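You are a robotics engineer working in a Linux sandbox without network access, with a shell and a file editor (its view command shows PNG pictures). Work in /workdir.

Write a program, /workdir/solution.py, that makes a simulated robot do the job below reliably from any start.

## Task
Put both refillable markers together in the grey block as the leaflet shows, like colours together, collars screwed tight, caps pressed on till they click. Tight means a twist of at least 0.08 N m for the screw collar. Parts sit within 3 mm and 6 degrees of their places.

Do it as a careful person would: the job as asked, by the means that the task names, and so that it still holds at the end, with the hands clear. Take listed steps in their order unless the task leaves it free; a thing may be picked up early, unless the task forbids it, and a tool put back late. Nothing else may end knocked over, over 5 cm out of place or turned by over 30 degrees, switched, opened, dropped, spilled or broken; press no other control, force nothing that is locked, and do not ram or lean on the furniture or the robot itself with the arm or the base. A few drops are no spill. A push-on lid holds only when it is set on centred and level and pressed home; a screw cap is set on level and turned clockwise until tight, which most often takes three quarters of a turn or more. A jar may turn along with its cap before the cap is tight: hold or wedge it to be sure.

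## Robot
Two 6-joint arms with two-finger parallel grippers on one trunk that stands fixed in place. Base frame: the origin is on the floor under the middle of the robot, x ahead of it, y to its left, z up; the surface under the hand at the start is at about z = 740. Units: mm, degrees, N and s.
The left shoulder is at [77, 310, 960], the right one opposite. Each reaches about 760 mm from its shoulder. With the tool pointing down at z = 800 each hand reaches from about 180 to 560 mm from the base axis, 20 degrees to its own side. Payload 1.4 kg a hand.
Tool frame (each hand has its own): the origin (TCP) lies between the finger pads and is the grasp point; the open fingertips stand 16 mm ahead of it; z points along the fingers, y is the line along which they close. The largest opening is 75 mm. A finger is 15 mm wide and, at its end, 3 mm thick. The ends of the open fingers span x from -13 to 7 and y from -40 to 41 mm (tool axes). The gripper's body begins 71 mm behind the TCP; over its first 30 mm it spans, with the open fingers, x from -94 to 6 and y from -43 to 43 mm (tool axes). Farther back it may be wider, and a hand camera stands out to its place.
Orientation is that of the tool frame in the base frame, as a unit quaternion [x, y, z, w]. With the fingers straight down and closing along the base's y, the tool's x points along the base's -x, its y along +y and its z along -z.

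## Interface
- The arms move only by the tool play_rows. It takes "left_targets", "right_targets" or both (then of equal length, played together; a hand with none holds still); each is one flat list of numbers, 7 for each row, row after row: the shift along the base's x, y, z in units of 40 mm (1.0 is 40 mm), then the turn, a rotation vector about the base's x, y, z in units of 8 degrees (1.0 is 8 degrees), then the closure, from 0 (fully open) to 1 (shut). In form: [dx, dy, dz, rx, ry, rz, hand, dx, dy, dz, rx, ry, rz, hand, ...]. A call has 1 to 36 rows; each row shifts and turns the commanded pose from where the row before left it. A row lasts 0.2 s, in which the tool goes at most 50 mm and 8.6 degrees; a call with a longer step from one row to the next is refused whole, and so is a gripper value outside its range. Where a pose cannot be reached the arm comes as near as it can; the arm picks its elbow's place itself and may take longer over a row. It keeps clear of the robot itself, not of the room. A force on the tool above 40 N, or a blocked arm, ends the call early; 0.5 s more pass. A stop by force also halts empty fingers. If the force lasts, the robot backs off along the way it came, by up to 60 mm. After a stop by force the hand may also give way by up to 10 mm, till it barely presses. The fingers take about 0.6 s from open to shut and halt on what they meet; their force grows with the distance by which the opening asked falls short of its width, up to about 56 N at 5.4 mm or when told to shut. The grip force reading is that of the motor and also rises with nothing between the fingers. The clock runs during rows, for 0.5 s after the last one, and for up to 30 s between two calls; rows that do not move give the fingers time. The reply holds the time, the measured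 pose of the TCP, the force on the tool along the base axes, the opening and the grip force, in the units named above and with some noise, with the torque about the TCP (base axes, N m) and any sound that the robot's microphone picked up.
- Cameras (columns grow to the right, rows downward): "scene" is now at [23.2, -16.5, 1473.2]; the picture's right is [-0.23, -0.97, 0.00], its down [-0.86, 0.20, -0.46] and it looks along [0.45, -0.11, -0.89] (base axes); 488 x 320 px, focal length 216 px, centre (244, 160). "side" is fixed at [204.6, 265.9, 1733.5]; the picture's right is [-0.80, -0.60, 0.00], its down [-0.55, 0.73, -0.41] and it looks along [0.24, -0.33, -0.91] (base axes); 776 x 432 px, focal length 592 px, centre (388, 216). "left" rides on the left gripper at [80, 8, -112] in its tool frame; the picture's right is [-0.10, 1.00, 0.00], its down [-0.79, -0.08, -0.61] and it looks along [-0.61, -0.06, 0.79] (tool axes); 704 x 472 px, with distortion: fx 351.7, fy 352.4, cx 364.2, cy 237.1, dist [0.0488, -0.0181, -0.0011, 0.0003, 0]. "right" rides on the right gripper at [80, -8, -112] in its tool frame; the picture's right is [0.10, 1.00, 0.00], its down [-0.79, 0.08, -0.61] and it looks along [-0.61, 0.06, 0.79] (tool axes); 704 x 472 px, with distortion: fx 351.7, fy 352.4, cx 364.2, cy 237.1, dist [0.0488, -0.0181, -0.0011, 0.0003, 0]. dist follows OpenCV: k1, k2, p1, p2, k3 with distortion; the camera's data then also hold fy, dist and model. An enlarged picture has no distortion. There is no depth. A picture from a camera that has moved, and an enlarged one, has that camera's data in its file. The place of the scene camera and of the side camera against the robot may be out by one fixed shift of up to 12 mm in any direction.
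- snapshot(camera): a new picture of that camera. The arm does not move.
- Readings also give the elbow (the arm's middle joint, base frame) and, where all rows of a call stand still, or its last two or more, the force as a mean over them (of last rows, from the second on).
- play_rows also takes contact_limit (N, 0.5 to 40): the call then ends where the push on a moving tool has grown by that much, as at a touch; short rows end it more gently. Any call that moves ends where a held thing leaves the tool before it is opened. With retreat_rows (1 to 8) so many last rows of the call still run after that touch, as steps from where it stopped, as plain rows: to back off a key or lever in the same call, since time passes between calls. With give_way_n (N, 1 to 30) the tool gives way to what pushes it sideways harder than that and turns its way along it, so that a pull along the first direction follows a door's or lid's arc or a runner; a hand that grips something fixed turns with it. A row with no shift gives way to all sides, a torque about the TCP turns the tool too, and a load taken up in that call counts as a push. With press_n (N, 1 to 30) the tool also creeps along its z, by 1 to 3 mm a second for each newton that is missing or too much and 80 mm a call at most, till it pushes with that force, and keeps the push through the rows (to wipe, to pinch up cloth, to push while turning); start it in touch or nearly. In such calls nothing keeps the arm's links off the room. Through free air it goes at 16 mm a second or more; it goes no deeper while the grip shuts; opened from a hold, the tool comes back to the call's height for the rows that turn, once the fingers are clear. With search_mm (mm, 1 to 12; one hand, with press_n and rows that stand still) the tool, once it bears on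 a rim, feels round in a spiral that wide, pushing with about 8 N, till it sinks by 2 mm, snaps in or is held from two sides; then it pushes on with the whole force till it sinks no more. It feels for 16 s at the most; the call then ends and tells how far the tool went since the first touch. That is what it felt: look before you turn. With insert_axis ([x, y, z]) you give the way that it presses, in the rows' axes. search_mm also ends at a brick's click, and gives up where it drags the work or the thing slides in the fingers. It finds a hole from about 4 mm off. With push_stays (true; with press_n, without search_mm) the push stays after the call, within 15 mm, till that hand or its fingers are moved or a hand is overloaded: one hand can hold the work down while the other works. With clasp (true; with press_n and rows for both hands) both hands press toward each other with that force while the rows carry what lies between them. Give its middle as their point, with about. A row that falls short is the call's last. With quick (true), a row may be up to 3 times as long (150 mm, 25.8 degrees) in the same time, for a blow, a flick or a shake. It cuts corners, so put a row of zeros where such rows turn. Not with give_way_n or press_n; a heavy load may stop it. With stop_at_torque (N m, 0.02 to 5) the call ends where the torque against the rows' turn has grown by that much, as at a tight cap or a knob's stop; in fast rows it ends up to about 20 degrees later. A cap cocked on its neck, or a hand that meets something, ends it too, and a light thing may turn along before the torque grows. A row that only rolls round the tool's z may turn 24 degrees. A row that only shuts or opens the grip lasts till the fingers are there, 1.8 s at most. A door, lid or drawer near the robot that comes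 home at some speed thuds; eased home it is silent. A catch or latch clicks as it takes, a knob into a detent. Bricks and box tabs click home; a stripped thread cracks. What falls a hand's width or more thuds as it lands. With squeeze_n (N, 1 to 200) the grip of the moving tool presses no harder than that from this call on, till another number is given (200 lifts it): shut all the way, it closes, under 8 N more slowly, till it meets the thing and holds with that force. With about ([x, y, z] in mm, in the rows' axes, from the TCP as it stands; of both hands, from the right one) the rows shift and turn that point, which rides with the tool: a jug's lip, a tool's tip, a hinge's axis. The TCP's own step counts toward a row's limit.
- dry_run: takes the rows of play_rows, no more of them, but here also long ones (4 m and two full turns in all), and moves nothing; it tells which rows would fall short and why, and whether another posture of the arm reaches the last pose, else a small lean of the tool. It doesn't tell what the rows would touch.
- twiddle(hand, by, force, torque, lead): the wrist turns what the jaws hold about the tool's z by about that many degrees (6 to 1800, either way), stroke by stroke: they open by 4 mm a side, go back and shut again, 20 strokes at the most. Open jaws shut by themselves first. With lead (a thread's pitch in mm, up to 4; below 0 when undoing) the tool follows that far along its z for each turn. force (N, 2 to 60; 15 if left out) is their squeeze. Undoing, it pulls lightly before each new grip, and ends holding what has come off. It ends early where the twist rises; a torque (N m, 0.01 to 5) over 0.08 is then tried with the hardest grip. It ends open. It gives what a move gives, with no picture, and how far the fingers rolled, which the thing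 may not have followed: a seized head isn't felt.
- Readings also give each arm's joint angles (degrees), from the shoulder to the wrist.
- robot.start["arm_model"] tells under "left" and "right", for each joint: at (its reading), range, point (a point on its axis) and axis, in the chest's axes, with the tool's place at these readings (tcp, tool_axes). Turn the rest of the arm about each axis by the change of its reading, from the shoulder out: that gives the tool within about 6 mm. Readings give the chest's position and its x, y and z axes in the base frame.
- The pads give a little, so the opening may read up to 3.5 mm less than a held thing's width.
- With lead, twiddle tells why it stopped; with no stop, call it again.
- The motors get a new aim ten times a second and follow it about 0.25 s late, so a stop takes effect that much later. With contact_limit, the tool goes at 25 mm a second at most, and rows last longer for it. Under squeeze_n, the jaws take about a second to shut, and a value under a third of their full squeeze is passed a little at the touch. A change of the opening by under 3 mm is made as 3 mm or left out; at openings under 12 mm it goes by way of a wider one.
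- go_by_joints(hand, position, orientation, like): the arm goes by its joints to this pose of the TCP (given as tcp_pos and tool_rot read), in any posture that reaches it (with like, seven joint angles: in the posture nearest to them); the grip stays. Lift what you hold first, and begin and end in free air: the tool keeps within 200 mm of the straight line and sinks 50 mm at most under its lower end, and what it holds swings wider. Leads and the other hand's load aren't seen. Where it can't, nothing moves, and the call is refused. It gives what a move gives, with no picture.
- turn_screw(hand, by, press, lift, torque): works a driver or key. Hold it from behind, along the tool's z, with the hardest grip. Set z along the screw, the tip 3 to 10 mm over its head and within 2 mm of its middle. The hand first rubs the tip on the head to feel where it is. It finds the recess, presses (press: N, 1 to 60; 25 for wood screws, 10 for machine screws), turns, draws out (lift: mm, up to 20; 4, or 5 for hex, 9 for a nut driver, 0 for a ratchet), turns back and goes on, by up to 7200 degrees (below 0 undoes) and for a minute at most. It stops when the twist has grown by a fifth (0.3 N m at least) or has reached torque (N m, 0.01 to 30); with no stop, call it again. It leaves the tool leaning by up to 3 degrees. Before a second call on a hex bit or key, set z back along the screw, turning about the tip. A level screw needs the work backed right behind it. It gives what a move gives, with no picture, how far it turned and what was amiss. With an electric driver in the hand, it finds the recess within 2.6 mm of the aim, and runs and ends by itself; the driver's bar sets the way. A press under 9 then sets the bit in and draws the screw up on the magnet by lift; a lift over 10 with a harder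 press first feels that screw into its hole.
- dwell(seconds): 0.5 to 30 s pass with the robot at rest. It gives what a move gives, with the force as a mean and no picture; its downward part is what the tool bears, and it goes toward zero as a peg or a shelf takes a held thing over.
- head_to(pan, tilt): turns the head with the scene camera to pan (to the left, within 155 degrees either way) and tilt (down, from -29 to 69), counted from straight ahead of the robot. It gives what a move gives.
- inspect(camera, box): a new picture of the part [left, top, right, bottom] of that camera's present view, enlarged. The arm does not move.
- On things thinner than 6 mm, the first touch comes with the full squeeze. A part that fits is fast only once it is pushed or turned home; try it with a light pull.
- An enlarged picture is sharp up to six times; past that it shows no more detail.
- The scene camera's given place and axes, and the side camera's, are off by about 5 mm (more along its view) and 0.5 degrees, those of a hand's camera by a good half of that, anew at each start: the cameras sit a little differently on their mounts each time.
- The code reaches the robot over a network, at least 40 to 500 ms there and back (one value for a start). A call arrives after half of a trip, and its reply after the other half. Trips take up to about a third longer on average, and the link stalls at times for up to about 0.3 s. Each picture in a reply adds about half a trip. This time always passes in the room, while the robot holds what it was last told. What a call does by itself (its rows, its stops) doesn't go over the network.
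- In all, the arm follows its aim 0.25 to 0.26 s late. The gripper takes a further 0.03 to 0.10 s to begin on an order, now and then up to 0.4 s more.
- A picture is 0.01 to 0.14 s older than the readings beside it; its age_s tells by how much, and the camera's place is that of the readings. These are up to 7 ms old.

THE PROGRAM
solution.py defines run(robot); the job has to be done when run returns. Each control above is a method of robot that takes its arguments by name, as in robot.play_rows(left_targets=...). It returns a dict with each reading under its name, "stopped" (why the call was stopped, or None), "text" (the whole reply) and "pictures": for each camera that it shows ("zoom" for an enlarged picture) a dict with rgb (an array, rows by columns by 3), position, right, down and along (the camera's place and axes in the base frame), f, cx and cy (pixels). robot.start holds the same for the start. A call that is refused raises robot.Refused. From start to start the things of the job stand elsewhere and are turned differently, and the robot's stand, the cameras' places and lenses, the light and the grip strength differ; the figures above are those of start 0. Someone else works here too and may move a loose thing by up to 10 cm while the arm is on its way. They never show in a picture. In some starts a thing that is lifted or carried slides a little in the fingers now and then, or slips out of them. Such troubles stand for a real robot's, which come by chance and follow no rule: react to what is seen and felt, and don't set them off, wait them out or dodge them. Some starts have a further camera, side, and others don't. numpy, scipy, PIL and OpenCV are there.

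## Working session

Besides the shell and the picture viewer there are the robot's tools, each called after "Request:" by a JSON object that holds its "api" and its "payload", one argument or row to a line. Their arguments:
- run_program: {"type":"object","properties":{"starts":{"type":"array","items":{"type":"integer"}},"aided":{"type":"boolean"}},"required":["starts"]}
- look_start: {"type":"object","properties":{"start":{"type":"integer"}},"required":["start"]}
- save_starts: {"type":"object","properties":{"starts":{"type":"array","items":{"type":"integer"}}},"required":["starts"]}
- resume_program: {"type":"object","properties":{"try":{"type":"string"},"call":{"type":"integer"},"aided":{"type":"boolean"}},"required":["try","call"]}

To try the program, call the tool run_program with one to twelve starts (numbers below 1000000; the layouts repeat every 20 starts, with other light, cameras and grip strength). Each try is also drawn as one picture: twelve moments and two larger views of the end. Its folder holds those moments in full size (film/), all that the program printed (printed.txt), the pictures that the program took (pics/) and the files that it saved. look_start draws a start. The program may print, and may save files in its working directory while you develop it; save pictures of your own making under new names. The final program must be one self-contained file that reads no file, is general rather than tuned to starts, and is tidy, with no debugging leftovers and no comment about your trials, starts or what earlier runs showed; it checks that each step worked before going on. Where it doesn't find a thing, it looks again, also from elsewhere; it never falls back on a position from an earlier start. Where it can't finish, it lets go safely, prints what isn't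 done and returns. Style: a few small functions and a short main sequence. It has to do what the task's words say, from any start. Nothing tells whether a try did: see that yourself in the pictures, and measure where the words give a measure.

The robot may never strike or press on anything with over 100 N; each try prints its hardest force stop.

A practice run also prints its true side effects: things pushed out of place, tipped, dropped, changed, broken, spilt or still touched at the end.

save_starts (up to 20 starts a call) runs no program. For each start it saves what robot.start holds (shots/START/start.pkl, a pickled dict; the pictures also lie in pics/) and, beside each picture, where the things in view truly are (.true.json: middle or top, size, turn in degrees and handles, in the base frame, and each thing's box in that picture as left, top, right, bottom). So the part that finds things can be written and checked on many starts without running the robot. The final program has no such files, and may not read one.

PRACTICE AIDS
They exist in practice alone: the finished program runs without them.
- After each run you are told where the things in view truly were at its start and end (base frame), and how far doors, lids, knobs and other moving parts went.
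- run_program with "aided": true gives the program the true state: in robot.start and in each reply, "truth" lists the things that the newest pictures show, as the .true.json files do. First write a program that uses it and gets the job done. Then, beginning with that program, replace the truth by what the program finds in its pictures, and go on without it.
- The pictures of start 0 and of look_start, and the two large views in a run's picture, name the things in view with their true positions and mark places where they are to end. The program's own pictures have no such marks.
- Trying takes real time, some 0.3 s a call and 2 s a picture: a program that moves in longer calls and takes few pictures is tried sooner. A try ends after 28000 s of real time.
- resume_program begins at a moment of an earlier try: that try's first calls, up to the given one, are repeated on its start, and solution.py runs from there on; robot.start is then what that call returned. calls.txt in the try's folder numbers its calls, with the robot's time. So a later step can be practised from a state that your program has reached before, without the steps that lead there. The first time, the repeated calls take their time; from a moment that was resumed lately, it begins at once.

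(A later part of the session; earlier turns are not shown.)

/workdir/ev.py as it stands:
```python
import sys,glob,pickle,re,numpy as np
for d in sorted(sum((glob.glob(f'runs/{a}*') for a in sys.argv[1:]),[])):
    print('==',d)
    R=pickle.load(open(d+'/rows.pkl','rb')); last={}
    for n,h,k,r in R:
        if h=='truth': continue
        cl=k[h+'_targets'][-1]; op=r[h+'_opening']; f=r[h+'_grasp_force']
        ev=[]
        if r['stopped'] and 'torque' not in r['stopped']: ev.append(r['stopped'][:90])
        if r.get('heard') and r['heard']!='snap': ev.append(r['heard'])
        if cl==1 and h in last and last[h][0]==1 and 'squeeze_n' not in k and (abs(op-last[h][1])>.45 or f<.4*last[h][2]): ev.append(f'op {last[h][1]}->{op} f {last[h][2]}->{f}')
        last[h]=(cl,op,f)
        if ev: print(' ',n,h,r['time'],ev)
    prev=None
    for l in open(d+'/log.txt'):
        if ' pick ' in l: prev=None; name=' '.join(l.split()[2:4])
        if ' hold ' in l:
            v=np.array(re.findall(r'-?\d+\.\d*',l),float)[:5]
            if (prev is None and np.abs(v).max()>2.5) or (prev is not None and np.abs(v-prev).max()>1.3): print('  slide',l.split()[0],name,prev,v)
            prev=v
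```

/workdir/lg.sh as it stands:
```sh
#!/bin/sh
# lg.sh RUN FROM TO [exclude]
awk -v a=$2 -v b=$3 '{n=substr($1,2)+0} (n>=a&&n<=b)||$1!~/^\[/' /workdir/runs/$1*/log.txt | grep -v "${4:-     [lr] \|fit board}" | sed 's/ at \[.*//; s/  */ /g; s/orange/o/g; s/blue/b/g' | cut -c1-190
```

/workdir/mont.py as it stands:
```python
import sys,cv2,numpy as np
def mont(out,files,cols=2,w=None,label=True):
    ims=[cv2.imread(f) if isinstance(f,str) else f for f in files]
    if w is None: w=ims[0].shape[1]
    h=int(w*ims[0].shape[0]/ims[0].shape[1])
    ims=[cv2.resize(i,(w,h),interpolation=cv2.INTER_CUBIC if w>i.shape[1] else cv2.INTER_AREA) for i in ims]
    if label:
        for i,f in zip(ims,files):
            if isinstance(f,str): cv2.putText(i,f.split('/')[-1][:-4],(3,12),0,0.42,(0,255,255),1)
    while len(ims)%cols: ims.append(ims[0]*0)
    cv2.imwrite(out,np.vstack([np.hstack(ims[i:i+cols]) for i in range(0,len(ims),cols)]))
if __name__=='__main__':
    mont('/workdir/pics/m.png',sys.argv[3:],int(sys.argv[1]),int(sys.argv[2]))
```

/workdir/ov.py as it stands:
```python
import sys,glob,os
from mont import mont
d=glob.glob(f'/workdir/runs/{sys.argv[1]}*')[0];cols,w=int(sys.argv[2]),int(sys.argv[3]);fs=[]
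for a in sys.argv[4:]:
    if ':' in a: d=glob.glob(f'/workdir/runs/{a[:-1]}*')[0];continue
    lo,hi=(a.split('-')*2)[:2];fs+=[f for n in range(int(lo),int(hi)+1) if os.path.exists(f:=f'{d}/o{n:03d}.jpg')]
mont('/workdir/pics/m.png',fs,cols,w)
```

Request:
{"api": "run_program", "payload": {
  "starts": [104,105,106,107,108,109,110,111,112,113],
  "aided": true
}}

```text
start 104: the program ran to its end; ended at 1099 s after 629 calls; force stops 0; side effects: none; picture: runs/021_start104/film.png
truly, at the start (base frame, mm): marker barrel middle [610.0, 135.0, 792.0], turned -90.0 degrees; mixing ball middle [470.0, 230.0, 760.0], turned -90.0 degrees; paint valve middle [470.0, 130.0, 765.0], turned -90.0 degrees; foam ring middle [535.0, 205.0, 755.0], turned -90.0 degrees; felt nib middle [470.0, 180.0, 767.0], turned -90.0 degrees; marker barrel middle [610.0, -135.0, 792.0], turned -90.0 degrees; mixing ball middle [470.0, -230.0, 760.0], turned -90.0 degrees; paint valve middle [470.0, -130.0, 765.0], turned -90.0 degrees; foam ring middle [535.0, -205.0, 755.0], turned -90.0 degrees; felt nib middle [470.0, -180.0, 767.0], turned -90.0 degrees; screw collar middle [537.0, 135.0, 771.0], turned -90.0 degrees; marker cap middle [610.0, 210.0, 782.0], turned -90.0 degrees; screw collar middle [537.0, -135.0, 771.0], turned -90.0 degrees; marker cap middle [610.0, -210.0, 782.0], turned -90.0 degrees
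truly, at the end (base frame, mm): marker barrel middle [541.0, 45.0, 801.0], turned -89.0 degrees; mixing ball middle [541.0, 42.0, 781.0], turned -104.0 degrees; paint valve middle [541.0, 45.0, 840.0], turned -94.0 degrees; foam ring middle [541.0, 45.0, 850.0], turned -111.0 degrees; felt nib middle [541.0, 45.0, 873.0], turned -103.0 degrees; marker barrel middle [541.0, -45.0, 801.0], turned -90.0 degrees; paint valve middle [541.0, -44.0, 840.0], turned -84.0 degrees; foam ring middle [542.0, -44.0, 850.0], turned -73.0 degrees; felt nib middle [541.0, -44.0, 873.0], turned -82.0 degrees; screw collar middle [541.0, 45.0, 850.0], turned -98.0 degrees; marker cap middle [541.0, 45.0, 862.0], turned -109.0 degrees; screw collar middle [541.0, -45.0, 850.0], turned -81.0 degrees; marker cap middle [541.0, -45.0, 862.0], turned -71.0 degrees; filling block middle [540.0, 0.0, 762.0], turned -90.0 degrees; marker ware board middle [540.0, 0.0, 749.0], turned -90.0 degrees

start 105: the program ran to its end; ended at 1080 s after 638 calls; force stops 0; side effects: none; picture: runs/021_start105/film.png
truly, at the start (base frame, mm): marker barrel middle [610.0, 135.0, 792.0], turned -90.0 degrees; mixing ball middle [470.0, 230.0, 760.0], turned -90.0 degrees; paint valve middle [470.0, 130.0, 765.0], turned -90.0 degrees; foam ring middle [535.0, 205.0, 755.0], turned -90.0 degrees; felt nib middle [470.0, 180.0, 767.0], turned -90.0 degrees; marker barrel middle [610.0, -135.0, 792.0], turned -90.0 degrees; mixing ball middle [470.0, -230.0, 760.0], turned -90.0 degrees; paint valve middle [470.0, -130.0, 765.0], turned -90.0 degrees; foam ring middle [535.0, -205.0, 755.0], turned -90.0 degrees; felt nib middle [470.0, -180.0, 767.0], turned -90.0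 degrees; screw collar middle [537.0, 135.0, 771.0], turned -90.0 degrees; marker cap middle [610.0, 210.0, 782.0], turned -90.0 degrees; screw collar middle [537.0, -135.0, 771.0], turned -90.0 degrees; marker cap middle [610.0, -210.0, 782.0], turned -90.0 degrees
truly, at the end (base frame, mm): marker barrel middle [540.0, 45.0, 801.0], turned -90.0 degrees; mixing ball middle [542.0, 45.0, 781.0], turned -102.0 degrees; paint valve middle [541.0, 44.0, 840.0], turned -90.0 degrees; foam ring middle [540.0, 44.0, 850.0], turned -107.0 degrees; felt nib middle [541.0, 45.0, 873.0], turned -102.0 degrees; marker barrel middle [541.0, -45.0, 801.0], turned -90.0 degrees; mixing ball middle [543.0, -43.0, 781.0], turned -70.0 degrees; paint valve middle [541.0, -44.0, 840.0], turned -87.0 degrees; foam ring middle [541.0, -44.0, 850.0], turned -67.0 degrees; felt nib middle [541.0, -44.0, 873.0], turned -78.0 degrees; screw collar middle [540.0, 45.0, 850.0], turned -99.0 degrees; marker cap middle [540.0, 45.0, 862.0], turned -109.0 degrees; screw collar middle [541.0, -45.0, 850.0], turned -81.0 degrees; marker cap middle [541.0, -45.0, 862.0], turned -71.0 degrees; filling block middle [540.0, 0.0, 762.0], turned -90.0 degrees; marker ware board middle [540.0, 0.0, 749.0], turned -90.0 degrees

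start 106: the program ran to its end; ended at 688 s after 406 calls; force stops 0; side effects: none; picture: runs/021_start106/film.png
truly, at the start (base frame, mm): marker barrel middle [610.0, 135.0, 792.0], turned -90.0 degrees; mixing ball middle [470.0, 230.0, 760.0], turned -90.0 degrees; paint valve middle [470.0, 130.0, 765.0], turned -90.0 degrees; foam ring middle [535.0, 205.0, 755.0], turned -90.0 degrees; felt nib middle [470.0, 180.0, 767.0], turned -90.0 degrees; marker barrel middle [610.0, -135.0, 792.0], turned -90.0 degrees; mixing ball middle [470.0, -230.0, 760.0], turned -90.0 degrees; paint valve middle [470.0, -130.0, 765.0], turned -90.0 degrees; foam ring middle [535.0, -205.0, 755.0], turned -90.0 degrees; felt nib middle [470.0, -180.0, 767.0], turned -90.0 degrees; screw collar middle [537.0, 135.0, 771.0], turned -90.0 degrees; marker cap middle [610.0, 210.0, 782.0], turned -90.0 degrees; screw collar middle [537.0, -135.0, 771.0], turned -90.0 degrees; marker cap middle [610.0, -210.0, 782.0], turned -90.0 degrees
truly, at the end (base frame, mm): marker barrel middle [538.0, 40.0, 806.0], turned -90.0 degrees; mixing ball middle [539.0, 40.0, 785.0], turned -122.0 degrees; paint valve middle [537.0, 33.0, 844.0], turned -95.0 degrees; foam ring middle [537.0, 31.0, 854.0], turned -107.0 degrees; felt nib middle [470.0, 180.0, 767.0], turned -90.0 degrees; marker barrel middle [540.0, -45.0, 801.0], turned -90.0 degrees; mixing ball middle [543.0, -44.0, 781.0], turned -69.0 degrees; paint valve middle [541.0, -44.0, 840.0], turned -85.0 degrees; foam ring middle [541.0, -44.0, 850.0], turned -68.0 degrees; felt nib middle [470.0, -180.0, 767.0], turned -90.0 degrees; screw collar middle [536.0, 31.0, 863.0], turned -96.0 degrees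; marker cap middle [610.0, 210.0, 782.0], turned -90.0 degrees; screw collar middle [537.0, -135.0, 771.0], turned -90.0 degrees; marker cap middle [610.0, -210.0, 782.0], turned -90.0 degrees; filling block middle [540.0, 0.0, 762.0], turned -90.0 degrees; marker ware board middle [540.0, 0.0, 749.0], turned -90.0 degrees
[188]  orange valve could not be lined up
[212]  orange valve is not in its seat
[316]  blue ring could not be lined up
[334]  blue ring caught
[343]  blue ring is not in the fingers
[353]  blue ring is not where it was
failed: blue ring
[386]  orange collar sits too high
[396]  orange marker is not where it was
[401]  orange marker is not where it was
failed: orange collar

start 107: the program ran to its end; ended at 589 s after 369 calls; force stops 0; side effects: none; picture: runs/021_start107/film.png
truly, at the start (base frame, mm): marker barrel middle [610.0, 135.0, 792.0], turned -90.0 degrees; mixing ball middle [470.0, 230.0, 760.0], turned -90.0 degrees; paint valve middle [470.0, 130.0, 765.0], turned -90.0 degrees; foam ring middle [535.0, 205.0, 755.0], turned -90.0 degrees; felt nib middle [470.0, 180.0, 767.0], turned -90.0 degrees; marker barrel middle [610.0, -135.0, 792.0], turned -90.0 degrees; mixing ball middle [470.0, -230.0, 760.0], turned -90.0 degrees; paint valve middle [470.0, -130.0, 765.0], turned -90.0 degrees; foam ring middle [535.0, -205.0, 755.0], turned -90.0 degrees; felt nib middle [470.0, -180.0, 767.0], turned -90.0 degrees; screw collar middle [537.0, 135.0, 771.0], turned -90.0 degrees; marker cap middle [610.0, 210.0, 782.0], turned -90.0 degrees; screw collar middle [537.0, -135.0, 771.0], turned -90.0 degrees; marker cap middle [610.0, -210.0, 782.0], turned -90.0 degrees; filling block middle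 [540.0, 0.0, 762.0], turned -90.0 degrees; marker ware board middle [540.0, 0.0, 749.0], turned -90.0 degrees
truly, at the end (base frame, mm): marker barrel middle [541.0, 44.0, 801.0], turned -90.0 degrees; mixing ball middle [542.0, 45.0, 781.0], turned -102.0 degrees; paint valve middle [541.0, 44.0, 840.0], turned -97.0 degrees; foam ring middle [541.0, 44.0, 850.0], turned -110.0 degrees; felt nib middle [541.0, 44.0, 873.0], turned -106.0 degrees; marker barrel middle [540.0, -45.0, 801.0], turned -91.0 degrees; mixing ball middle [470.0, -230.0, 760.0], turned -90.0 degrees; paint valve middle [470.0, -130.0, 765.0], turned -90.0 degrees; foam ring middle [535.0, -205.0, 755.0], turned -90.0 degrees; felt nib middle [470.0, -180.0, 767.0], turned -90.0 degrees; screw collar middle [541.0, 44.0, 850.0], turned -99.0 degrees; marker cap middle [541.0, 44.0, 862.0], turned -112.0 degrees; screw collar middle [537.0, -135.0, 771.0], turned -90.0 degrees; marker cap middle [610.0, -210.0, 782.0], turned -90.0 degrees; filling block middle [540.0, 0.0, 762.0], turned -90.0 degrees; marker ware board middle [540.0, 0.0, 749.0], turned -90.0 degrees
[78]  blue barrel is not in the fingers
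[88]  blue barrel is not where it was
[97]  blue barrel is not where it was
failed: blue barrel

start 108: the program ran to its end; ended at 910 s after 509 calls; force stops 0; side effects: none; picture: runs/021_start108/film.png
truly, at the start (base frame, mm): marker barrel middle [610.0, 135.0, 792.0], turned -90.0 degrees; mixing ball middle [470.0, 230.0, 760.0], turned -90.0 degrees; paint valve middle [470.0, 130.0, 765.0], turned -90.0 degrees; foam ring middle [535.0, 205.0, 755.0], turned -90.0 degrees; felt nib middle [470.0, 180.0, 767.0], turned -90.0 degrees; marker barrel middle [610.0, -135.0, 792.0], turned -90.0 degrees; mixing ball middle [470.0, -230.0, 760.0], turned -90.0 degrees; paint valve middle [470.0, -130.0, 765.0], turned -90.0 degrees; foam ring middle [535.0, -205.0, 755.0], turned -90.0 degrees; felt nib middle [470.0, -180.0, 767.0], turned -90.0 degrees; screw collar middle [537.0, 135.0, 771.0], turned -90.0 degrees; marker cap middle [610.0, 210.0, 782.0], turned -90.0 degrees; screw collar middle [537.0, -135.0, 771.0], turned -90.0 degrees; marker cap middle [610.0, -210.0, 782.0], turned -90.0 degrees; filling block middle [540.0, 0.0, 762.0], turned -90.0 degrees; marker ware board middle [540.0, 0.0, 749.0], turned -90.0 degrees
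truly, at the end (base frame, mm): marker barrel middle [540.0, 45.0, 801.0], turned -90.0 degrees; mixing ball middle [541.0, 44.0, 781.0], turned -109.0 degrees; paint valve middle [540.0, 44.0, 840.0], turned -95.0 degrees; foam ring middle [540.0, 44.0, 850.0], turned -114.0 degrees; felt nib middle [470.0, 180.0, 767.0], turned -90.0 degrees; marker barrel middle [541.0, -44.0, 801.0], turned -90.0 degrees; paint valve middle [541.0, -44.0, 840.0], turned -95.0 degrees; foam ring middle [542.0, -44.0, 850.0], turned -79.0 degrees; felt nib middle [541.0, -44.0, 873.0], turned -89.0 degrees; screw collar middle [537.0, 135.0, 771.0], turned -90.0 degrees; marker cap middle [610.0, 210.0, 782.0], turned -90.0 degrees; screw collar middle [541.0, -44.0, 850.0], turned -81.0 degrees; marker cap middle [541.0, -44.0, 862.0], turned -70.0 degrees; filling block middle [540.0, 0.0, 762.0], turned -90.0 degrees; marker ware board middle [540.0, 0.0, 749.0], turned -90.0 degrees
[229]  orange ring is not in the fingers
[239]  orange ring is not where it was
[248]  orange ring is not where it was
failed: orange ring
[457]  blue cap caught
[478]  blue cap caught

start 109: the program ran to its end; ended at 568 s after 392 calls; force stops 0; side effects: none; picture: runs/021_start109/film.png
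truly, at the start (base frame, mm): marker barrel middle [610.0, 135.0, 792.0], turned -90.0 degrees; mixing ball middle [470.0, 230.0, 760.0], turned -90.0 degrees; paint valve middle [470.0, 130.0, 765.0], turned -90.0 degrees; foam ring middle [535.0, 205.0, 755.0], turned -90.0 degrees; felt nib middle [470.0, 180.0, 767.0], turned -90.0 degrees; marker barrel middle [610.0, -135.0, 792.0], turned -90.0 degrees; mixing ball middle [470.0, -230.0, 760.0], turned -90.0 degrees; paint valve middle [470.0, -130.0, 765.0], turned -90.0 degrees; foam ring middle [535.0, -205.0, 755.0], turned -90.0 degrees; felt nib middle [470.0, -180.0, 767.0], turned -90.0 degrees; screw collar middle [537.0, 135.0, 771.0], turned -90.0 degrees; marker cap middle [610.0, 210.0, 782.0], turned -90.0 degrees; screw collar middle [537.0, -135.0, 771.0], turned -90.0 degrees; marker cap middle [610.0, -210.0, 782.0], turned -90.0 degrees
truly, at the end (base frame, mm): marker barrel middle [610.0, 135.0, 792.0], turned -90.0 degrees; mixing ball middle [470.0, 230.0, 760.0], turned -90.0 degrees; paint valve middle [470.0, 130.0, 765.0], turned -90.0 degrees; foam ring middle [535.0, 205.0, 755.0], turned -90.0 degrees; felt nib middle [470.0, 180.0, 767.0], turned -90.0 degrees; marker barrel middle [541.0, -44.0, 801.0], turned -90.0 degrees; mixing ball middle [541.0, -44.0, 781.0], turned -75.0 degrees; paint valve middle [541.0, -44.0, 840.0], turned -90.0 degrees; foam ring middle [541.0, -44.0, 850.0], turned -76.0 degrees; felt nib middle [541.0, -44.0, 873.0], turned -75.0 degrees; screw collar middle [537.0, 135.0, 771.0], turned -90.0 degrees; marker cap middle [610.0, 210.0, 782.0], turned -90.0 degrees; screw collar middle [541.0, -44.0, 850.0], turned -81.0 degrees; marker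 cap middle [541.0, -44.0, 862.0], turned -71.0 degrees; filling block middle [540.0, 0.0, 762.0], turned -90.0 degrees; marker ware board middle [540.0, 0.0, 749.0], turned -90.0 degrees
[27]  orange barrel is not where it was
[36]  orange barrel is not where it was
[45]  orange barrel is not where it was
failed: orange barrel
[61]  blue barrel is not in the fingers
[387]  blue cap sits too high

start 110: the program ran to its end; ended at 653 s after 382 calls; force stops 0; side effects: none; picture: runs/021_start110/film.png
truly, at the start (base frame, mm): marker barrel middle [610.0, 135.0, 792.0], turned -90.0 degrees; mixing ball middle [470.0, 230.0, 760.0], turned -90.0 degrees; paint valve middle [470.0, 130.0, 765.0], turned -90.0 degrees; foam ring middle [535.0, 205.0, 755.0], turned -90.0 degrees; felt nib middle [470.0, 180.0, 767.0], turned -90.0 degrees; marker barrel middle [610.0, -135.0, 792.0], turned -90.0 degrees; mixing ball middle [470.0, -230.0, 760.0], turned -90.0 degrees; paint valve middle [470.0, -130.0, 765.0], turned -90.0 degrees; foam ring middle [535.0, -205.0, 755.0], turned -90.0 degrees; felt nib middle [470.0, -180.0, 767.0], turned -90.0 degrees; screw collar middle [537.0, 135.0, 771.0], turned -90.0 degrees; marker cap middle [610.0, 210.0, 782.0], turned -90.0 degrees; screw collar middle [537.0, -135.0, 771.0], turned -90.0 degrees; marker cap middle [610.0, -210.0, 782.0], turned -90.0 degrees
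truly, at the end (base frame, mm): marker barrel middle [540.0, 45.0, 801.0], turned -91.0 degrees; mixing ball middle [539.0, 46.0, 781.0], turned -107.0 degrees; paint valve middle [540.0, 45.0, 840.0], turned -96.0 degrees; foam ring middle [540.0, 44.0, 850.0], turned -115.0 degrees; felt nib middle [470.0, 180.0, 767.0], turned -90.0 degrees; marker barrel middle [540.0, -44.0, 801.0], turned -90.0 degrees; paint valve middle [540.0, -44.0, 840.0], turned -83.0 degrees; foam ring middle [540.0, -44.0, 850.0], turned -70.0 degrees; felt nib middle [470.0, -180.0, 767.0], turned -90.0 degrees; screw collar middle [537.0, 135.0, 771.0], turned -90.0 degrees; marker cap middle [610.0, 210.0, 782.0], turned -90.0 degrees; screw collar middle [540.0, -44.0, 859.0], turned -81.0 degrees; marker cap middle [610.0, -210.0, 782.0], turned -90.0 degrees; filling block middle [540.0, 0.0, 762.0], turned -90.0 degrees; marker ware board middle [540.0, 0.0, 749.0], turned -90.0 degrees
[185]  orange valve caught
[279]  orange ring is not in the fingers
[289]  orange ring is not where it was
[298]  orange ring is not where it was
failed: orange ring
[367]  blue collar sits too high
[372]  blue marker is not where it was
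[377]  blue marker is not where it was
failed: blue collar

start 111: the program ran to its end; ended at 743 s after 498 calls; force stops 0; side effects: none; picture: runs/021_start111/film.png
truly, at the start (base frame, mm): marker barrel middle [610.0, 135.0, 792.0], turned -90.0 degrees; mixing ball middle [470.0, 230.0, 760.0], turned -90.0 degrees; paint valve middle [470.0, 130.0, 765.0], turned -90.0 degrees; foam ring middle [535.0, 205.0, 755.0], turned -90.0 degrees; felt nib middle [470.0, 180.0, 767.0], turned -90.0 degrees; marker barrel middle [610.0, -135.0, 792.0], turned -90.0 degrees; mixing ball middle [470.0, -230.0, 760.0], turned -90.0 degrees; paint valve middle [470.0, -130.0, 765.0], turned -90.0 degrees; foam ring middle [535.0, -205.0, 755.0], turned -90.0 degrees; felt nib middle [470.0, -180.0, 767.0], turned -90.0 degrees; screw collar middle [537.0, 135.0, 771.0], turned -90.0 degrees; marker cap middle [610.0, 210.0, 782.0], turned -90.0 degrees; screw collar middle [537.0, -135.0, 771.0], turned -90.0 degrees; marker cap middle [610.0, -210.0, 782.0], turned -90.0 degrees
truly, at the end (base frame, mm): marker barrel middle [540.0, 45.0, 801.0], turned -90.0 degrees; mixing ball middle [541.0, 46.0, 781.0], turned -109.0 degrees; paint valve middle [540.0, 45.0, 840.0], turned -99.0 degrees; foam ring middle [539.0, 45.0, 850.0], turned -114.0 degrees; felt nib middle [470.0, 180.0, 767.0], turned -90.0 degrees; marker barrel middle [541.0, -44.0, 801.0], turned -90.0 degrees; mixing ball middle [539.0, -44.0, 781.0], turned -58.0 degrees; paint valve middle [540.0, -44.0, 840.0], turned -78.0 degrees; foam ring middle [540.0, -44.0, 850.0], turned -59.0 degrees; felt nib middle [541.0, -44.0, 873.0], turned -74.0 degrees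; screw collar middle [537.0, 135.0, 771.0], turned -90.0 degrees; marker cap middle [610.0, 210.0, 782.0], turned -90.0 degrees; screw collar middle [541.0, -44.0, 850.0], turned -80.0 degrees; marker cap middle [541.0, -44.0, 862.0], turned -71.0 degrees; filling block middle [540.0, 0.0, 762.0], turned -90.0 degrees; marker ware board middle [540.0, 0.0, 749.0], turned -90.0 degrees
[225]  orange ring is not in the fingers
[235]  orange ring is not where it was
[244]  orange ring is not where it was
failed: orange ring
[258]  blue ring was not caught properly
[332]  blue collar sits too high
[493]  blue cap sits too high

start 112: the program ran to its end; ended at 1142 s after 643 calls; force stops 0; side effects: none; picture: runs/021_start112/film.png
truly, at the start (base frame, mm): marker barrel middle [610.0, 135.0, 792.0], turned -90.0 degrees; mixing ball middle [470.0, 230.0, 760.0], turned -90.0 degrees; paint valve middle [470.0, 130.0, 765.0], turned -90.0 degrees; foam ring middle [535.0, 205.0, 755.0], turned -90.0 degrees; felt nib middle [470.0, 180.0, 767.0], turned -90.0 degrees; marker barrel middle [610.0, -135.0, 792.0], turned -90.0 degrees; mixing ball middle [470.0, -230.0, 760.0], turned -90.0 degrees; paint valve middle [470.0, -130.0, 765.0], turned -90.0 degrees; foam ring middle [535.0, -205.0, 755.0], turned -90.0 degrees; felt nib middle [470.0, -180.0, 767.0], turned -90.0 degrees; screw collar middle [537.0, 135.0, 771.0], turned -90.0 degrees; marker cap middle [610.0, 210.0, 782.0], turned -90.0 degrees; screw collar middle [537.0, -135.0, 771.0], turned -90.0 degrees; marker cap middle [610.0, -210.0, 782.0], turned -90.0 degrees; filling block middle [540.0, 0.0, 762.0], turned -90.0 degrees; marker ware board middle [540.0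, 0.0, 749.0], turned -90.0 degrees
truly, at the end (base frame, mm): marker barrel middle [541.0, 45.0, 801.0], turned -90.0 degrees; mixing ball middle [542.0, 43.0, 781.0], turned -92.0 degrees; paint valve middle [541.0, 45.0, 840.0], turned -95.0 degrees; foam ring middle [541.0, 45.0, 850.0], turned -106.0 degrees; felt nib middle [541.0, 45.0, 873.0], turned -104.0 degrees; marker barrel middle [541.0, -45.0, 801.0], turned -90.0 degrees; mixing ball middle [542.0, -45.0, 781.0], turned -88.0 degrees; paint valve middle [541.0, -45.0, 840.0], turned -92.0 degrees; foam ring middle [541.0, -44.0, 850.0], turned -71.0 degrees; felt nib middle [541.0, -45.0, 873.0], turned -81.0 degrees; screw collar middle [541.0, 45.0, 850.0], turned -100.0 degrees; marker cap middle [541.0, 45.0, 862.0], turned -109.0 degrees; screw collar middle [541.0, -45.0, 850.0], turned -81.0 degrees; marker cap middle [541.0, -45.0, 862.0], turned -71.0 degrees; filling block middle [540.0, 0.0, 762.0], turned -90.0 degrees; marker ware board middle [540.0, 0.0, 749.0], turned -90.0 degrees

start 113: the program ran to its end; ended at 820 s after 506 calls; force stops 0; side effects: none; picture: runs/021_start113/film.png
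truly, at the start (base frame, mm): marker barrel middle [610.0, 135.0, 792.0], turned -90.0 degrees; mixing ball middle [470.0, 230.0, 760.0], turned -90.0 degrees; paint valve middle [470.0, 130.0, 765.0], turned -90.0 degrees; foam ring middle [535.0, 205.0, 755.0], turned -90.0 degrees; felt nib middle [470.0, 180.0, 767.0], turned -90.0 degrees; marker barrel middle [610.0, -135.0, 792.0], turned -90.0 degrees; mixing ball middle [470.0, -230.0, 760.0], turned -90.0 degrees; paint valve middle [470.0, -130.0, 765.0], turned -90.0 degrees; foam ring middle [535.0, -205.0, 755.0], turned -90.0 degrees; felt nib middle [470.0, -180.0, 767.0], turned -90.0 degrees; screw collar middle [537.0, 135.0, 771.0], turned -90.0 degrees; marker cap middle [610.0, 210.0, 782.0], turned -90.0 degrees; screw collar middle [537.0, -135.0, 771.0], turned -90.0 degrees; marker cap middle [610.0, -210.0, 782.0], turned -90.0 degrees
truly, at the end (base frame, mm): marker barrel middle [540.0, 46.0, 801.0], turned -90.0 degrees; mixing ball middle [541.0, 46.0, 781.0], turned -109.0 degrees; paint valve middle [540.0, 45.0, 840.0], turned -95.0 degrees; foam ring middle [535.0, 205.0, 755.0], turned -90.0 degrees; felt nib middle [470.0, 180.0, 767.0], turned -90.0 degrees; marker barrel middle [541.0, -44.0, 801.0], turned -90.0 degrees; mixing ball middle [541.0, -47.0, 781.0], turned -63.0 degrees; paint valve middle [541.0, -44.0, 840.0], turned -93.0 degrees; foam ring middle [540.0, -44.0, 850.0], turned -75.0 degrees; felt nib middle [541.0, -44.0, 873.0], turned -76.0 degrees; screw collar middle [537.0, 135.0, 771.0], turned -90.0 degrees; marker cap middle [610.0, 210.0, 782.0], turned -90.0 degrees; screw collar middle [541.0, -44.0, 850.0], turned -81.0 degrees; marker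 cap middle [541.0, -44.0, 862.0], turned -71.0 degrees; filling block middle [540.0, 0.0, 762.0], turned -90.0 degrees; marker ware board middle [540.0, 0.0, 749.0], turned -90.0 degrees
[33]  left arm met something
[241]  orange ring is not where it was
[250]  orange ring is not where it was
[259]  orange ring is not where it was
failed: orange ring
[273]  blue ring was not caught properly
[288]  blue ring was not caught properly
[348]  blue collar sits too high
[500]  blue cap sits too high
```

```bash
cd /workdir; python3 ev.py 021 | grep -v "^  [0-9]* [lr].*\['op [0-9.]*->[0-9.]* f [0-9.]*->[1-9][0-9.]*'\]" | sed 's/  */ /g' | cut -c1-130 | awk '/^==/{c=0} {if(c++<7)print}'; du -sh runs
```

```text
== runs/021_start104
 slide [164] orange valve [-0.46 0.05 0.12 -0.24 0.12] [-0.18 0.06 -2.36 -0.09 0.29]
 slide [172] orange valve [-0.72 0.07 -2.12 -0.02 0.49] [-5.34 0.3 -0.1 0.03 -7.63]
 slide [228] orange ring [-0.01 0.17 1.64 0.45 0.91] [ 0.08 0.18 1.31 -0.19 -1.33]
== runs/021_start105
 slide [244] orange ring [-1.01 0.01 1.06 -0.26 0.48] [-1.13 0.02 1.39 0.28 2.65]
 slide [272] blue ring [-0.37 -0.03 0.86 -0.17 0.75] [-0.58 -0.04 1.33 -0.82 4.59]
 slide [542] blue nib [-0.2 0.14 0. 1.7 -1.19] [-0.18 0.06 -1.32 0.93 -1.57]
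== runs/021_start106
 slide [187] orange valve [ 0.48 0.05 1.03 -0.38 -0.07] [ 0.47 0.09 -1.04 -0.22 -0.22]
 slide [210] orange valve [ 0.18 0.07 -0.92 -0.06 -0. ] [-4.34 0.31 0.97 -0.61 -7.7 ]
 slide [311] blue ring [-0.06 -0.03 0.67 -0.09 0. ] [ 0.15 0.12 0.2 0.63 -3.7 ]
 slide [313] blue ring [ 0.15 0.12 0.2 0.63 -3.7 ] [-0.11 0.02 0.71 0.03 0.32]
 slide [341] blue ring [-0.16 -0.01 0.76 -0.17 1.29] [-0.46 -0.02 1.21 -1.23 6.42]
 slide [374] orange collar [ 1.14 0.06 1.34 0.09 -0.17] [ 1.55 0.12 0.91 -0.51 -2.53]
== runs/021_start107
 slide [66] blue barrel [ 0.28 0.04 -0.33 -0.76 0.85] [ 0.98 -0.14 -1.09 -1.3 3.94]
 slide [69] blue barrel [ 0.98 -0.14 -1.09 -1.3 3.94] [-2.28 -0.09 0.94 -2.11 5.95]
 slide [72] blue barrel [-2.28 -0.09 0.94 -2.11 5.95] [-2.88 -0.13 1.23 -2.6 7.41]
 slide [75] blue barrel [-2.88 -0.13 1.23 -2.6 7.41] [-4.36 -0.24 2.36 -2.09 5.8 ]
== runs/021_start108
 slide [227] orange ring [ 0.82 0.07 0.62 -0.19 0.1 ] [0.6 0.03 0.39 0.32 3.68]
 slide [406] blue nib None [0.21 0.27 0.46 3.44 0.1 ]
 slide [411] blue nib [0.21 0.27 0.46 3.44 0.1 ] [0.16 0.1 0.01 0.4 0.22]
== runs/021_start109
 slide [153] blue valve [ 0.12 0. 0.39 -0.29 0.21] [ 0.18 0.02 -1.55 0.03 0.17]
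 slide [191] blue ring [ 0.24 0. -0.17 -0.26 -1.03] [-0.15 -0.21 0.23 -1.22 4.27]
== runs/021_start110
 slide [277] orange ring [-0.2 0.12 0.67 0.16 0.73] [-0.62 0.06 0.28 1.2 7.97]
 slide [331] blue ring [ 0.63 -0.04 0.49 -0.4 0.26] [ 0.51 -0.02 0.54 -0.71 2.11]
== runs/021_start111
 slide [215] orange ring [ 0.61 0.07 1.57 0.25 -0.14] [0.45 0.07 1.18 0.84 3.59]
 slide [217] orange ring [0.45 0.07 1.18 0.84 3.59] [ 0.64 0.08 1.61 0.33 -0.15]
 slide [219] orange ring [ 0.64 0.08 1.61 0.33 -0.15] [0.54 0.15 0.99 0.51 2.23]
 slide [221] orange ring [0.54 0.15 0.99 0.51 2.23] [ 0.67 0.09 1.62 0.13 -0.34]
 slide [223] orange ring [ 0.67 0.09 1.62 0.13 -0.34] [0.46 0.06 1.28 1.07 4.65]
 slide [280] blue ring [-0.96 -0.12 -0.17 -0.08 -0.26] [-1.22 -0.11 -0.48 -0.85 3.36]
== runs/021_start112
 slide [190] blue valve [-0.26 0.01 0.16 0.21 0.29] [-2.94 -0.01 1.37 -0.32 2.78]
 slide [192] blue valve [-2.94 -0.01 1.37 -0.32 2.78] [0. 0.02 0.06 0.32 0.02]
 slide [228] orange ring [ 0.22 0. 0.61 0.55 -0.79] [-0.03 -0.03 0.26 0.89 3.53]
 slide [256] blue ring [ 0.85 0.13 -0.29 -0.69 -1.13] [ 1.03 0.12 -0.68 0.11 -3.59]
== runs/021_start113
 33 left 50.2 ['stopped in row 4 (left hand): the held thing left the tool; the commanded pose is now the ', 'op 31.4->20.9 f 17.5
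2.1G	runs
```

```bash
cd /workdir && python3 ov.py 021_start106 4 350 212 343 386 021_start107: 78 021_start108: 229 021_start109: 27 61 387 021_start110: 279 367 372 021_start111: 225 332 493 021_start113: 241 348
```

```text
(no output)
```

View /workdir/pics/m.png

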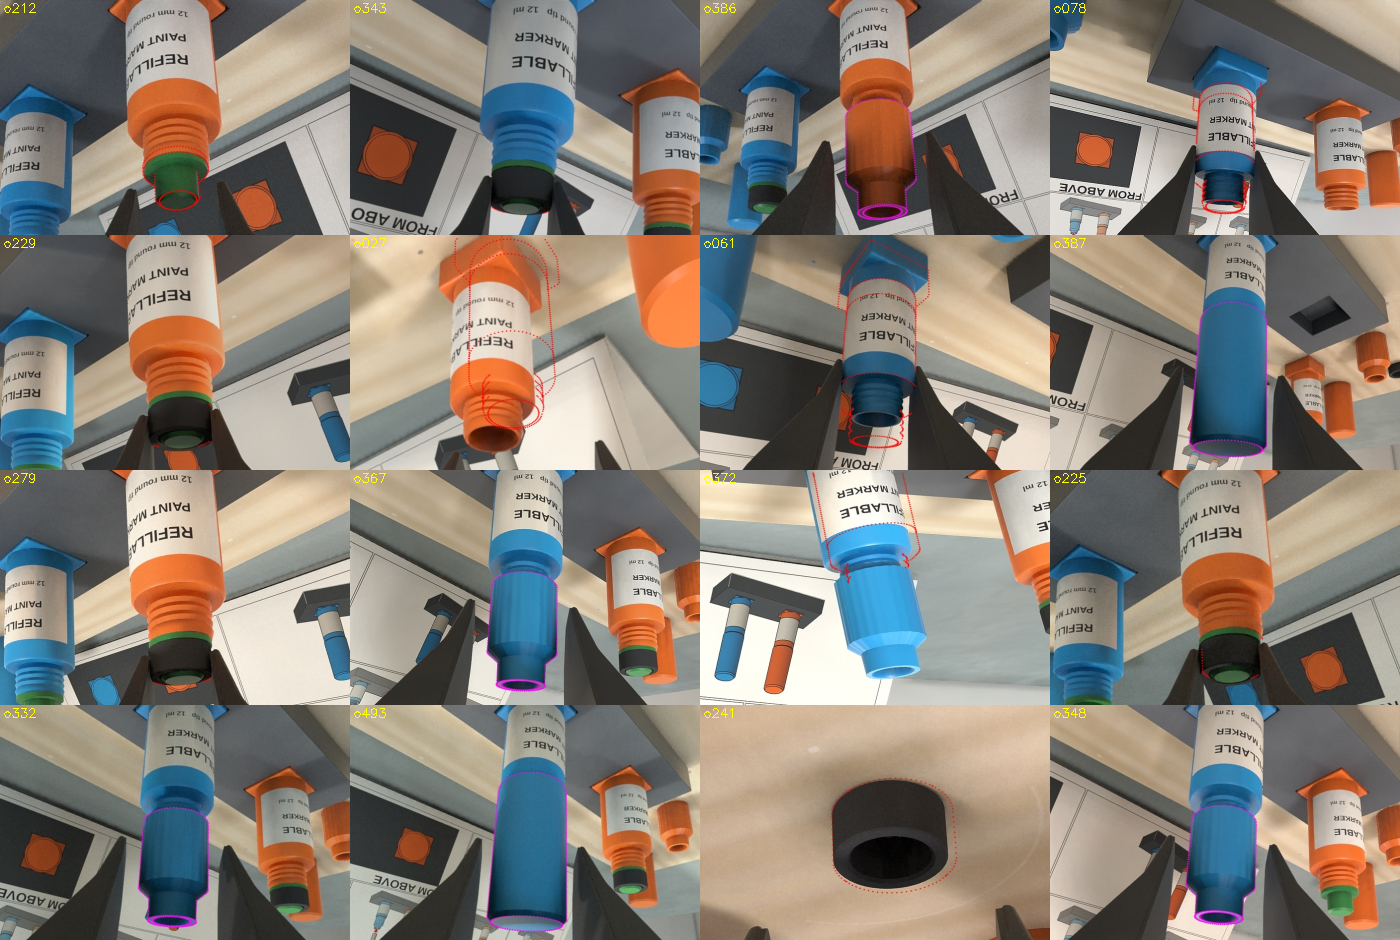

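```bash
cd /workdir && ls runs/021_start107/pics | head -14 | tr '\n' ' '; ls runs/021_start107/pics/*.png | wc -l; grep -c "inspect\|snapshot" runs/021_start107/calls.txt; ./lg.sh 021_start109 3 27 "     [lr] " | grep -v "survey . [cvrn]\|survey b" | cut -c1-100; ./lg.sh 021_start107 60 78 "     [lr] \|hold" | cut -c1-100;  ./lg.sh 021_start113 236 241 "     [lr] " | grep -v "survey . [cvn]"
```

```text
000_left.json 000_left.png 000_right.json 000_right.png 000_scene.json 000_scene.png 000_side.json 000_side.png 005_scene.json 005_scene.png 006_zoom.json 006_zoom.png 007_zoom.json 007_zoom.png 147
143
[5] fit board+ q 0.97 d [-5.95 2.61 12.25 -0.03 -0.24 0.27]
[5] fit board+ q 0.97 d [-5.95 2.61 12.25 -0.03 -0.24 0.27]
[6] survey o barrel 0.60 [608.43 145.94 762.25]
[6] survey o ball 0.58 [466.99 239.79 766.25]
[9] fit fingers q 0.85 d [ 0.18 -2.08 1.44 -0.2 -0.04 0.19]
[9] fit fingers q 0.85 d [ 0.18 -2.08 1.44 -0.2 -0.04 0.19]
[9] fit fingers q 0.88 d [-0.01 0.02 -0.01 -0.04 -0.03 0.07]
[9] fit fingers q 0.88 d [-0.01 0.02 -0.01 -0.04 -0.03 0.07]
[11] fit board+ q 0.97 d [ 5.3 -3.07 15.04 4.39 -3.24 0.48]
[11] fit board+ q 0.99 d [ 0.07 -0.07 0.04 -0.01 -0.01 -0. ]
[13] fit board+ q 0.98 d [ 2.63 -0.76 5.26 -0.19 0.38 -0.02]
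[13] fit board+ q 0.98 d [ 0.09 -0.12 0.1 -0.02 -0.02 0. ]
[16] fit fingers q 0.86 d [2.19 1.97 0.33 0.02 0.03 0. ]
[16] fit fingers q 0.86 d [2.19 1.97 0.33 0.02 0.03 0. ]
[16] fit fingers q 0.89 d [ 0. 0. -0. 0.01 0.02 0.01]
[16] fit fingers q 0.89 d [ 0. 0. -0. 0.01 0.02 0.01]
[18] fit board+ q 0.97 d [-13.4 -11.04 3.08 2.58 2.15 -1.92]
[18] fit board+ q 0.97 d [-0.04 -0.03 0.02 -0. 0.01 0. ]
[20] fit board+ q 0.99 d [-0.92 -0.21 3.14 -0.18 -0.26 0.07]
[20] fit board+ q 1.00 d [-0.03 -0.07 0.04 -0.01 0.01 -0. ]
[22] survey o barrel 0.60 [606.93 145.93 762.25]
[22] survey o ball 0.56 [466.99 239.79 766.25]
[25] fit board+ q 0.45 d [ 5.1 -0.65 2.39 0.75 -0.33 0.45]
[25] fit board+ q 0.42 d [ 3. -3.02 -1.16 -0.18 0.5 0.42]
[27] fit o_barrel q 0.08 d [ 0.01 0.57 -0.14 -0.01 0. -2.13]
[27] fit o_barrel q 0.11 d [-8.02 -0.97 0.2 0.02 -0.01 1.4 ]
[27] TROUBLE the o barrel is not where it was
[27] saved
[60] fit b_barrel q 0.47 d [ 0.68 -0.09 -1.11 -0.34 1.23 1.13]
[60] fit b_barrel q 0.43 d [ 6.21 0.12 -5.03 -0.09 5.42 -4.78]
[64] fit board+ q 0.81 d [ 0.96 -0.14 0.32 -0.1 -0.15 0.12]
[64] fit board+ q 0.78 d [ 0.11 0.06 -0.02 0.01 -0.02 -0. ]
[65] fit board+ q 0.77 d [ 0.19 0.09 0.02 -0. -0.09 -0.05]
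[65] fit board+ q 0.77 d [ 0.04 0.02 -0.01 0. -0.01 -0. ]
[66] fit b_barrel q 0.51 d [ 0.93 -0.19 -0.75 0.17 3.11 -0.63]
[66] fit b_barrel q 0.51 d [ 0.95 -0.2 -0.76 0.19 3.12 -0.69]
[66] joint b barrel [ 0.24 -2.11 22.37 -1.41 2.5 -0.65]
[66] line b barrel [-0.24 2.11 -4.87 1.42 -2.5 0.65]
[68] fit board+ q 0.74 d [ 0.27 -0.42 -0.19 0.08 -0.04 0.1 ]
[68] fit board+ q 0.74 d [ 0.02 0. -0.01 0. -0.01 -0. ]
[69] fit b_barrel q 0.53 d [-3.08 0.04 2.06 -0.25 2.13 1.67]
[69] fit b_barrel q 0.45 d [ 9.09 -0.46 -7.79 -1.02 1.78 1.05]
[69] joint b barrel [-1.05 -2.07 23.67 -0.97 1.06 1.54]
[69] line b barrel [ 1.05 2.07 -6.17 0.97 -1.06 -1.54]
[71] fit board+ q 0.77 d [ 0.94 1.42 -2.09 0.06 -0.23 0.02]
[71] fit board+ q 0.72 d [ 0.37 0.57 -0.26 0.11 -0.08 0.02]
[72] fit b_barrel q 0.57 d [-0.52 0.01 0.23 -0.09 1.53 1.14]
[72] fit b_barrel q 0.53 d [ 7.63 -0.46 -6.77 0.16 11.44 0.25]
[72] joint b barrel [-0.94 -0.99 15.39 -0.63 1.32 1.04]
[72] line b barrel [ 0.93 0.99 2.11 0.63 -1.32 -1.04]
[74] fit board+ q 0.76 d [ 1.8 1. -1.89 0.02 -0.19 -0.03]
[74] fit board+ q 0.78 d [ 0.38 0.24 -0.24 0.04 -0.11 0.01]
[75] fit b_barrel q 0.55 d [-1.56 -0.1 1.21 0.19 -1.66 0.44]
[75] fit b_barrel q 0.38 d [ 4.63 -0.26 -6.15 -1.08 -14.47 -0.89]
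[75] joint b barrel [ 0.06 -0.7 15.1 0.76 -1.12 0.47]
[75] line b barrel [-0.06 0.7 2.4 -0.76 1.12 -0.47]
[77] fit board+ q 0.72 d [-0.22 0.86 -0.89 0.02 -0.16 0.08]
[77] fit board+ q 0.74 d [ 0.17 0.09 -0.11 0.03 -0.08 -0.02]
[78] fit b_barrel q 0.45 d [-1.08 -0.07 0.87 0.17 -0.95 1.35]
[78] fit b_barrel q 0.44 d [ 5. 0.13 -6.35 -0.87 -12.05 3.4 ]
[78] TROUBLE the b barrel is not in the fingers
[78] saved
[236] survey o ring 0.95 [543.95 218.63 756.54]
[239] fit board+ q 0.82 d [ 1.23 -1.82 -2.78 0.53 -0.32 -0.05]
[239] fit board+ q 0.83 d [ 0.73 -0.31 0.13 -0.04 -0.11 -0.05]
[241] fit o_ring q 0.33 d [ 2.69 1.54 -0.98 0.02 0.02 -0. ]
[241] fit o_ring q 0.30 d [ 2.23 1.76 -0.14 0.01 0. 0. ]
[241] TROUBLE the o ring is not where it was
[241] saved
```

Request:
{"api": "save_starts", "payload": {
  "starts": [100,101,102,103,104,105,106,107,108,109,110,111,112,113]
}}

```text
shots/100: start.pkl, pics/000_scene.true.json, pics/000_right.true.json, pics/000_left.true.json, pics/000_side.true.json
shots/101: start.pkl, pics/000_scene.true.json, pics/000_right.true.json, pics/000_left.true.json, pics/000_side.true.json
shots/102: start.pkl, pics/000_scene.true.json, pics/000_right.true.json, pics/000_left.true.json, pics/000_side.true.json
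shots/103: start.pkl, pics/000_scene.true.json, pics/000_right.true.json, pics/000_left.true.json, pics/000_side.true.json
shots/104: start.pkl, pics/000_scene.true.json, pics/000_right.true.json, pics/000_left.true.json, pics/000_side.true.json
shots/105: start.pkl, pics/000_scene.true.json, pics/000_right.true.json, pics/000_left.true.json, pics/000_side.true.json
shots/106: start.pkl, pics/000_scene.true.json, pics/000_right.true.json, pics/000_left.true.json, pics/000_side.true.json
shots/107: start.pkl, pics/000_scene.true.json, pics/000_right.true.json, pics/000_left.true.json, pics/000_side.true.json
shots/108: start.pkl, pics/000_scene.true.json, pics/000_right.true.json, pics/000_left.true.json, pics/000_side.true.json
shots/109: start.pkl, pics/000_scene.true.json, pics/000_right.true.json, pics/000_left.true.json, pics/000_side.true.json
shots/110: start.pkl, pics/000_scene.true.json, pics/000_right.true.json, pics/000_left.true.json, pics/000_side.true.json
shots/111: start.pkl, pics/000_scene.true.json, pics/000_right.true.json, pics/000_left.true.json, pics/000_side.true.json
shots/112: start.pkl, pics/000_scene.true.json, pics/000_right.true.json, pics/000_left.true.json, pics/000_side.true.json
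shots/113: start.pkl, pics/000_scene.true.json, pics/000_right.true.json, pics/000_left.true.json, pics/000_side.true.json
```

```bash
cd /workdir && ./lg.sh 021_start107 50 59 "     [lr] \|hold\|survey" | cut -c1-100; python3 ov.py 021_start109 3 470 13 25 021_start107: 51 53 57 60 71 021_start113: 239 248
```

```text
[53] fit board+ q 0.97 d [ 0.69 2.72 1.12 0.06 0.16 -0.04]
[53] fit board+ q 0.98 d [-0.14 0.13 -0.04 0.03 0.01 0.02]
[55] fit b_barrel q 0.88 d [ 0.95 -0.79 0.36 -0.12 -0.16 -0.18]
[55] fit b_barrel q 0.88 d [ 0.95 -0.79 0.36 -0.12 -0.16 -0.18]
[55] pick b barrel [ 0.76 -0.36 -50.32]
[57] fit b_barrel q 0.85 d [ 0.15 0.3 -0.13 0.05 -0.04 -0.08]
[57] fit b_barrel q 0.85 d [ 0.15 0.3 -0.13 0.05 -0.04 -0.09]
[57] pick b barrel [-0.41 0.68 0.41]
```

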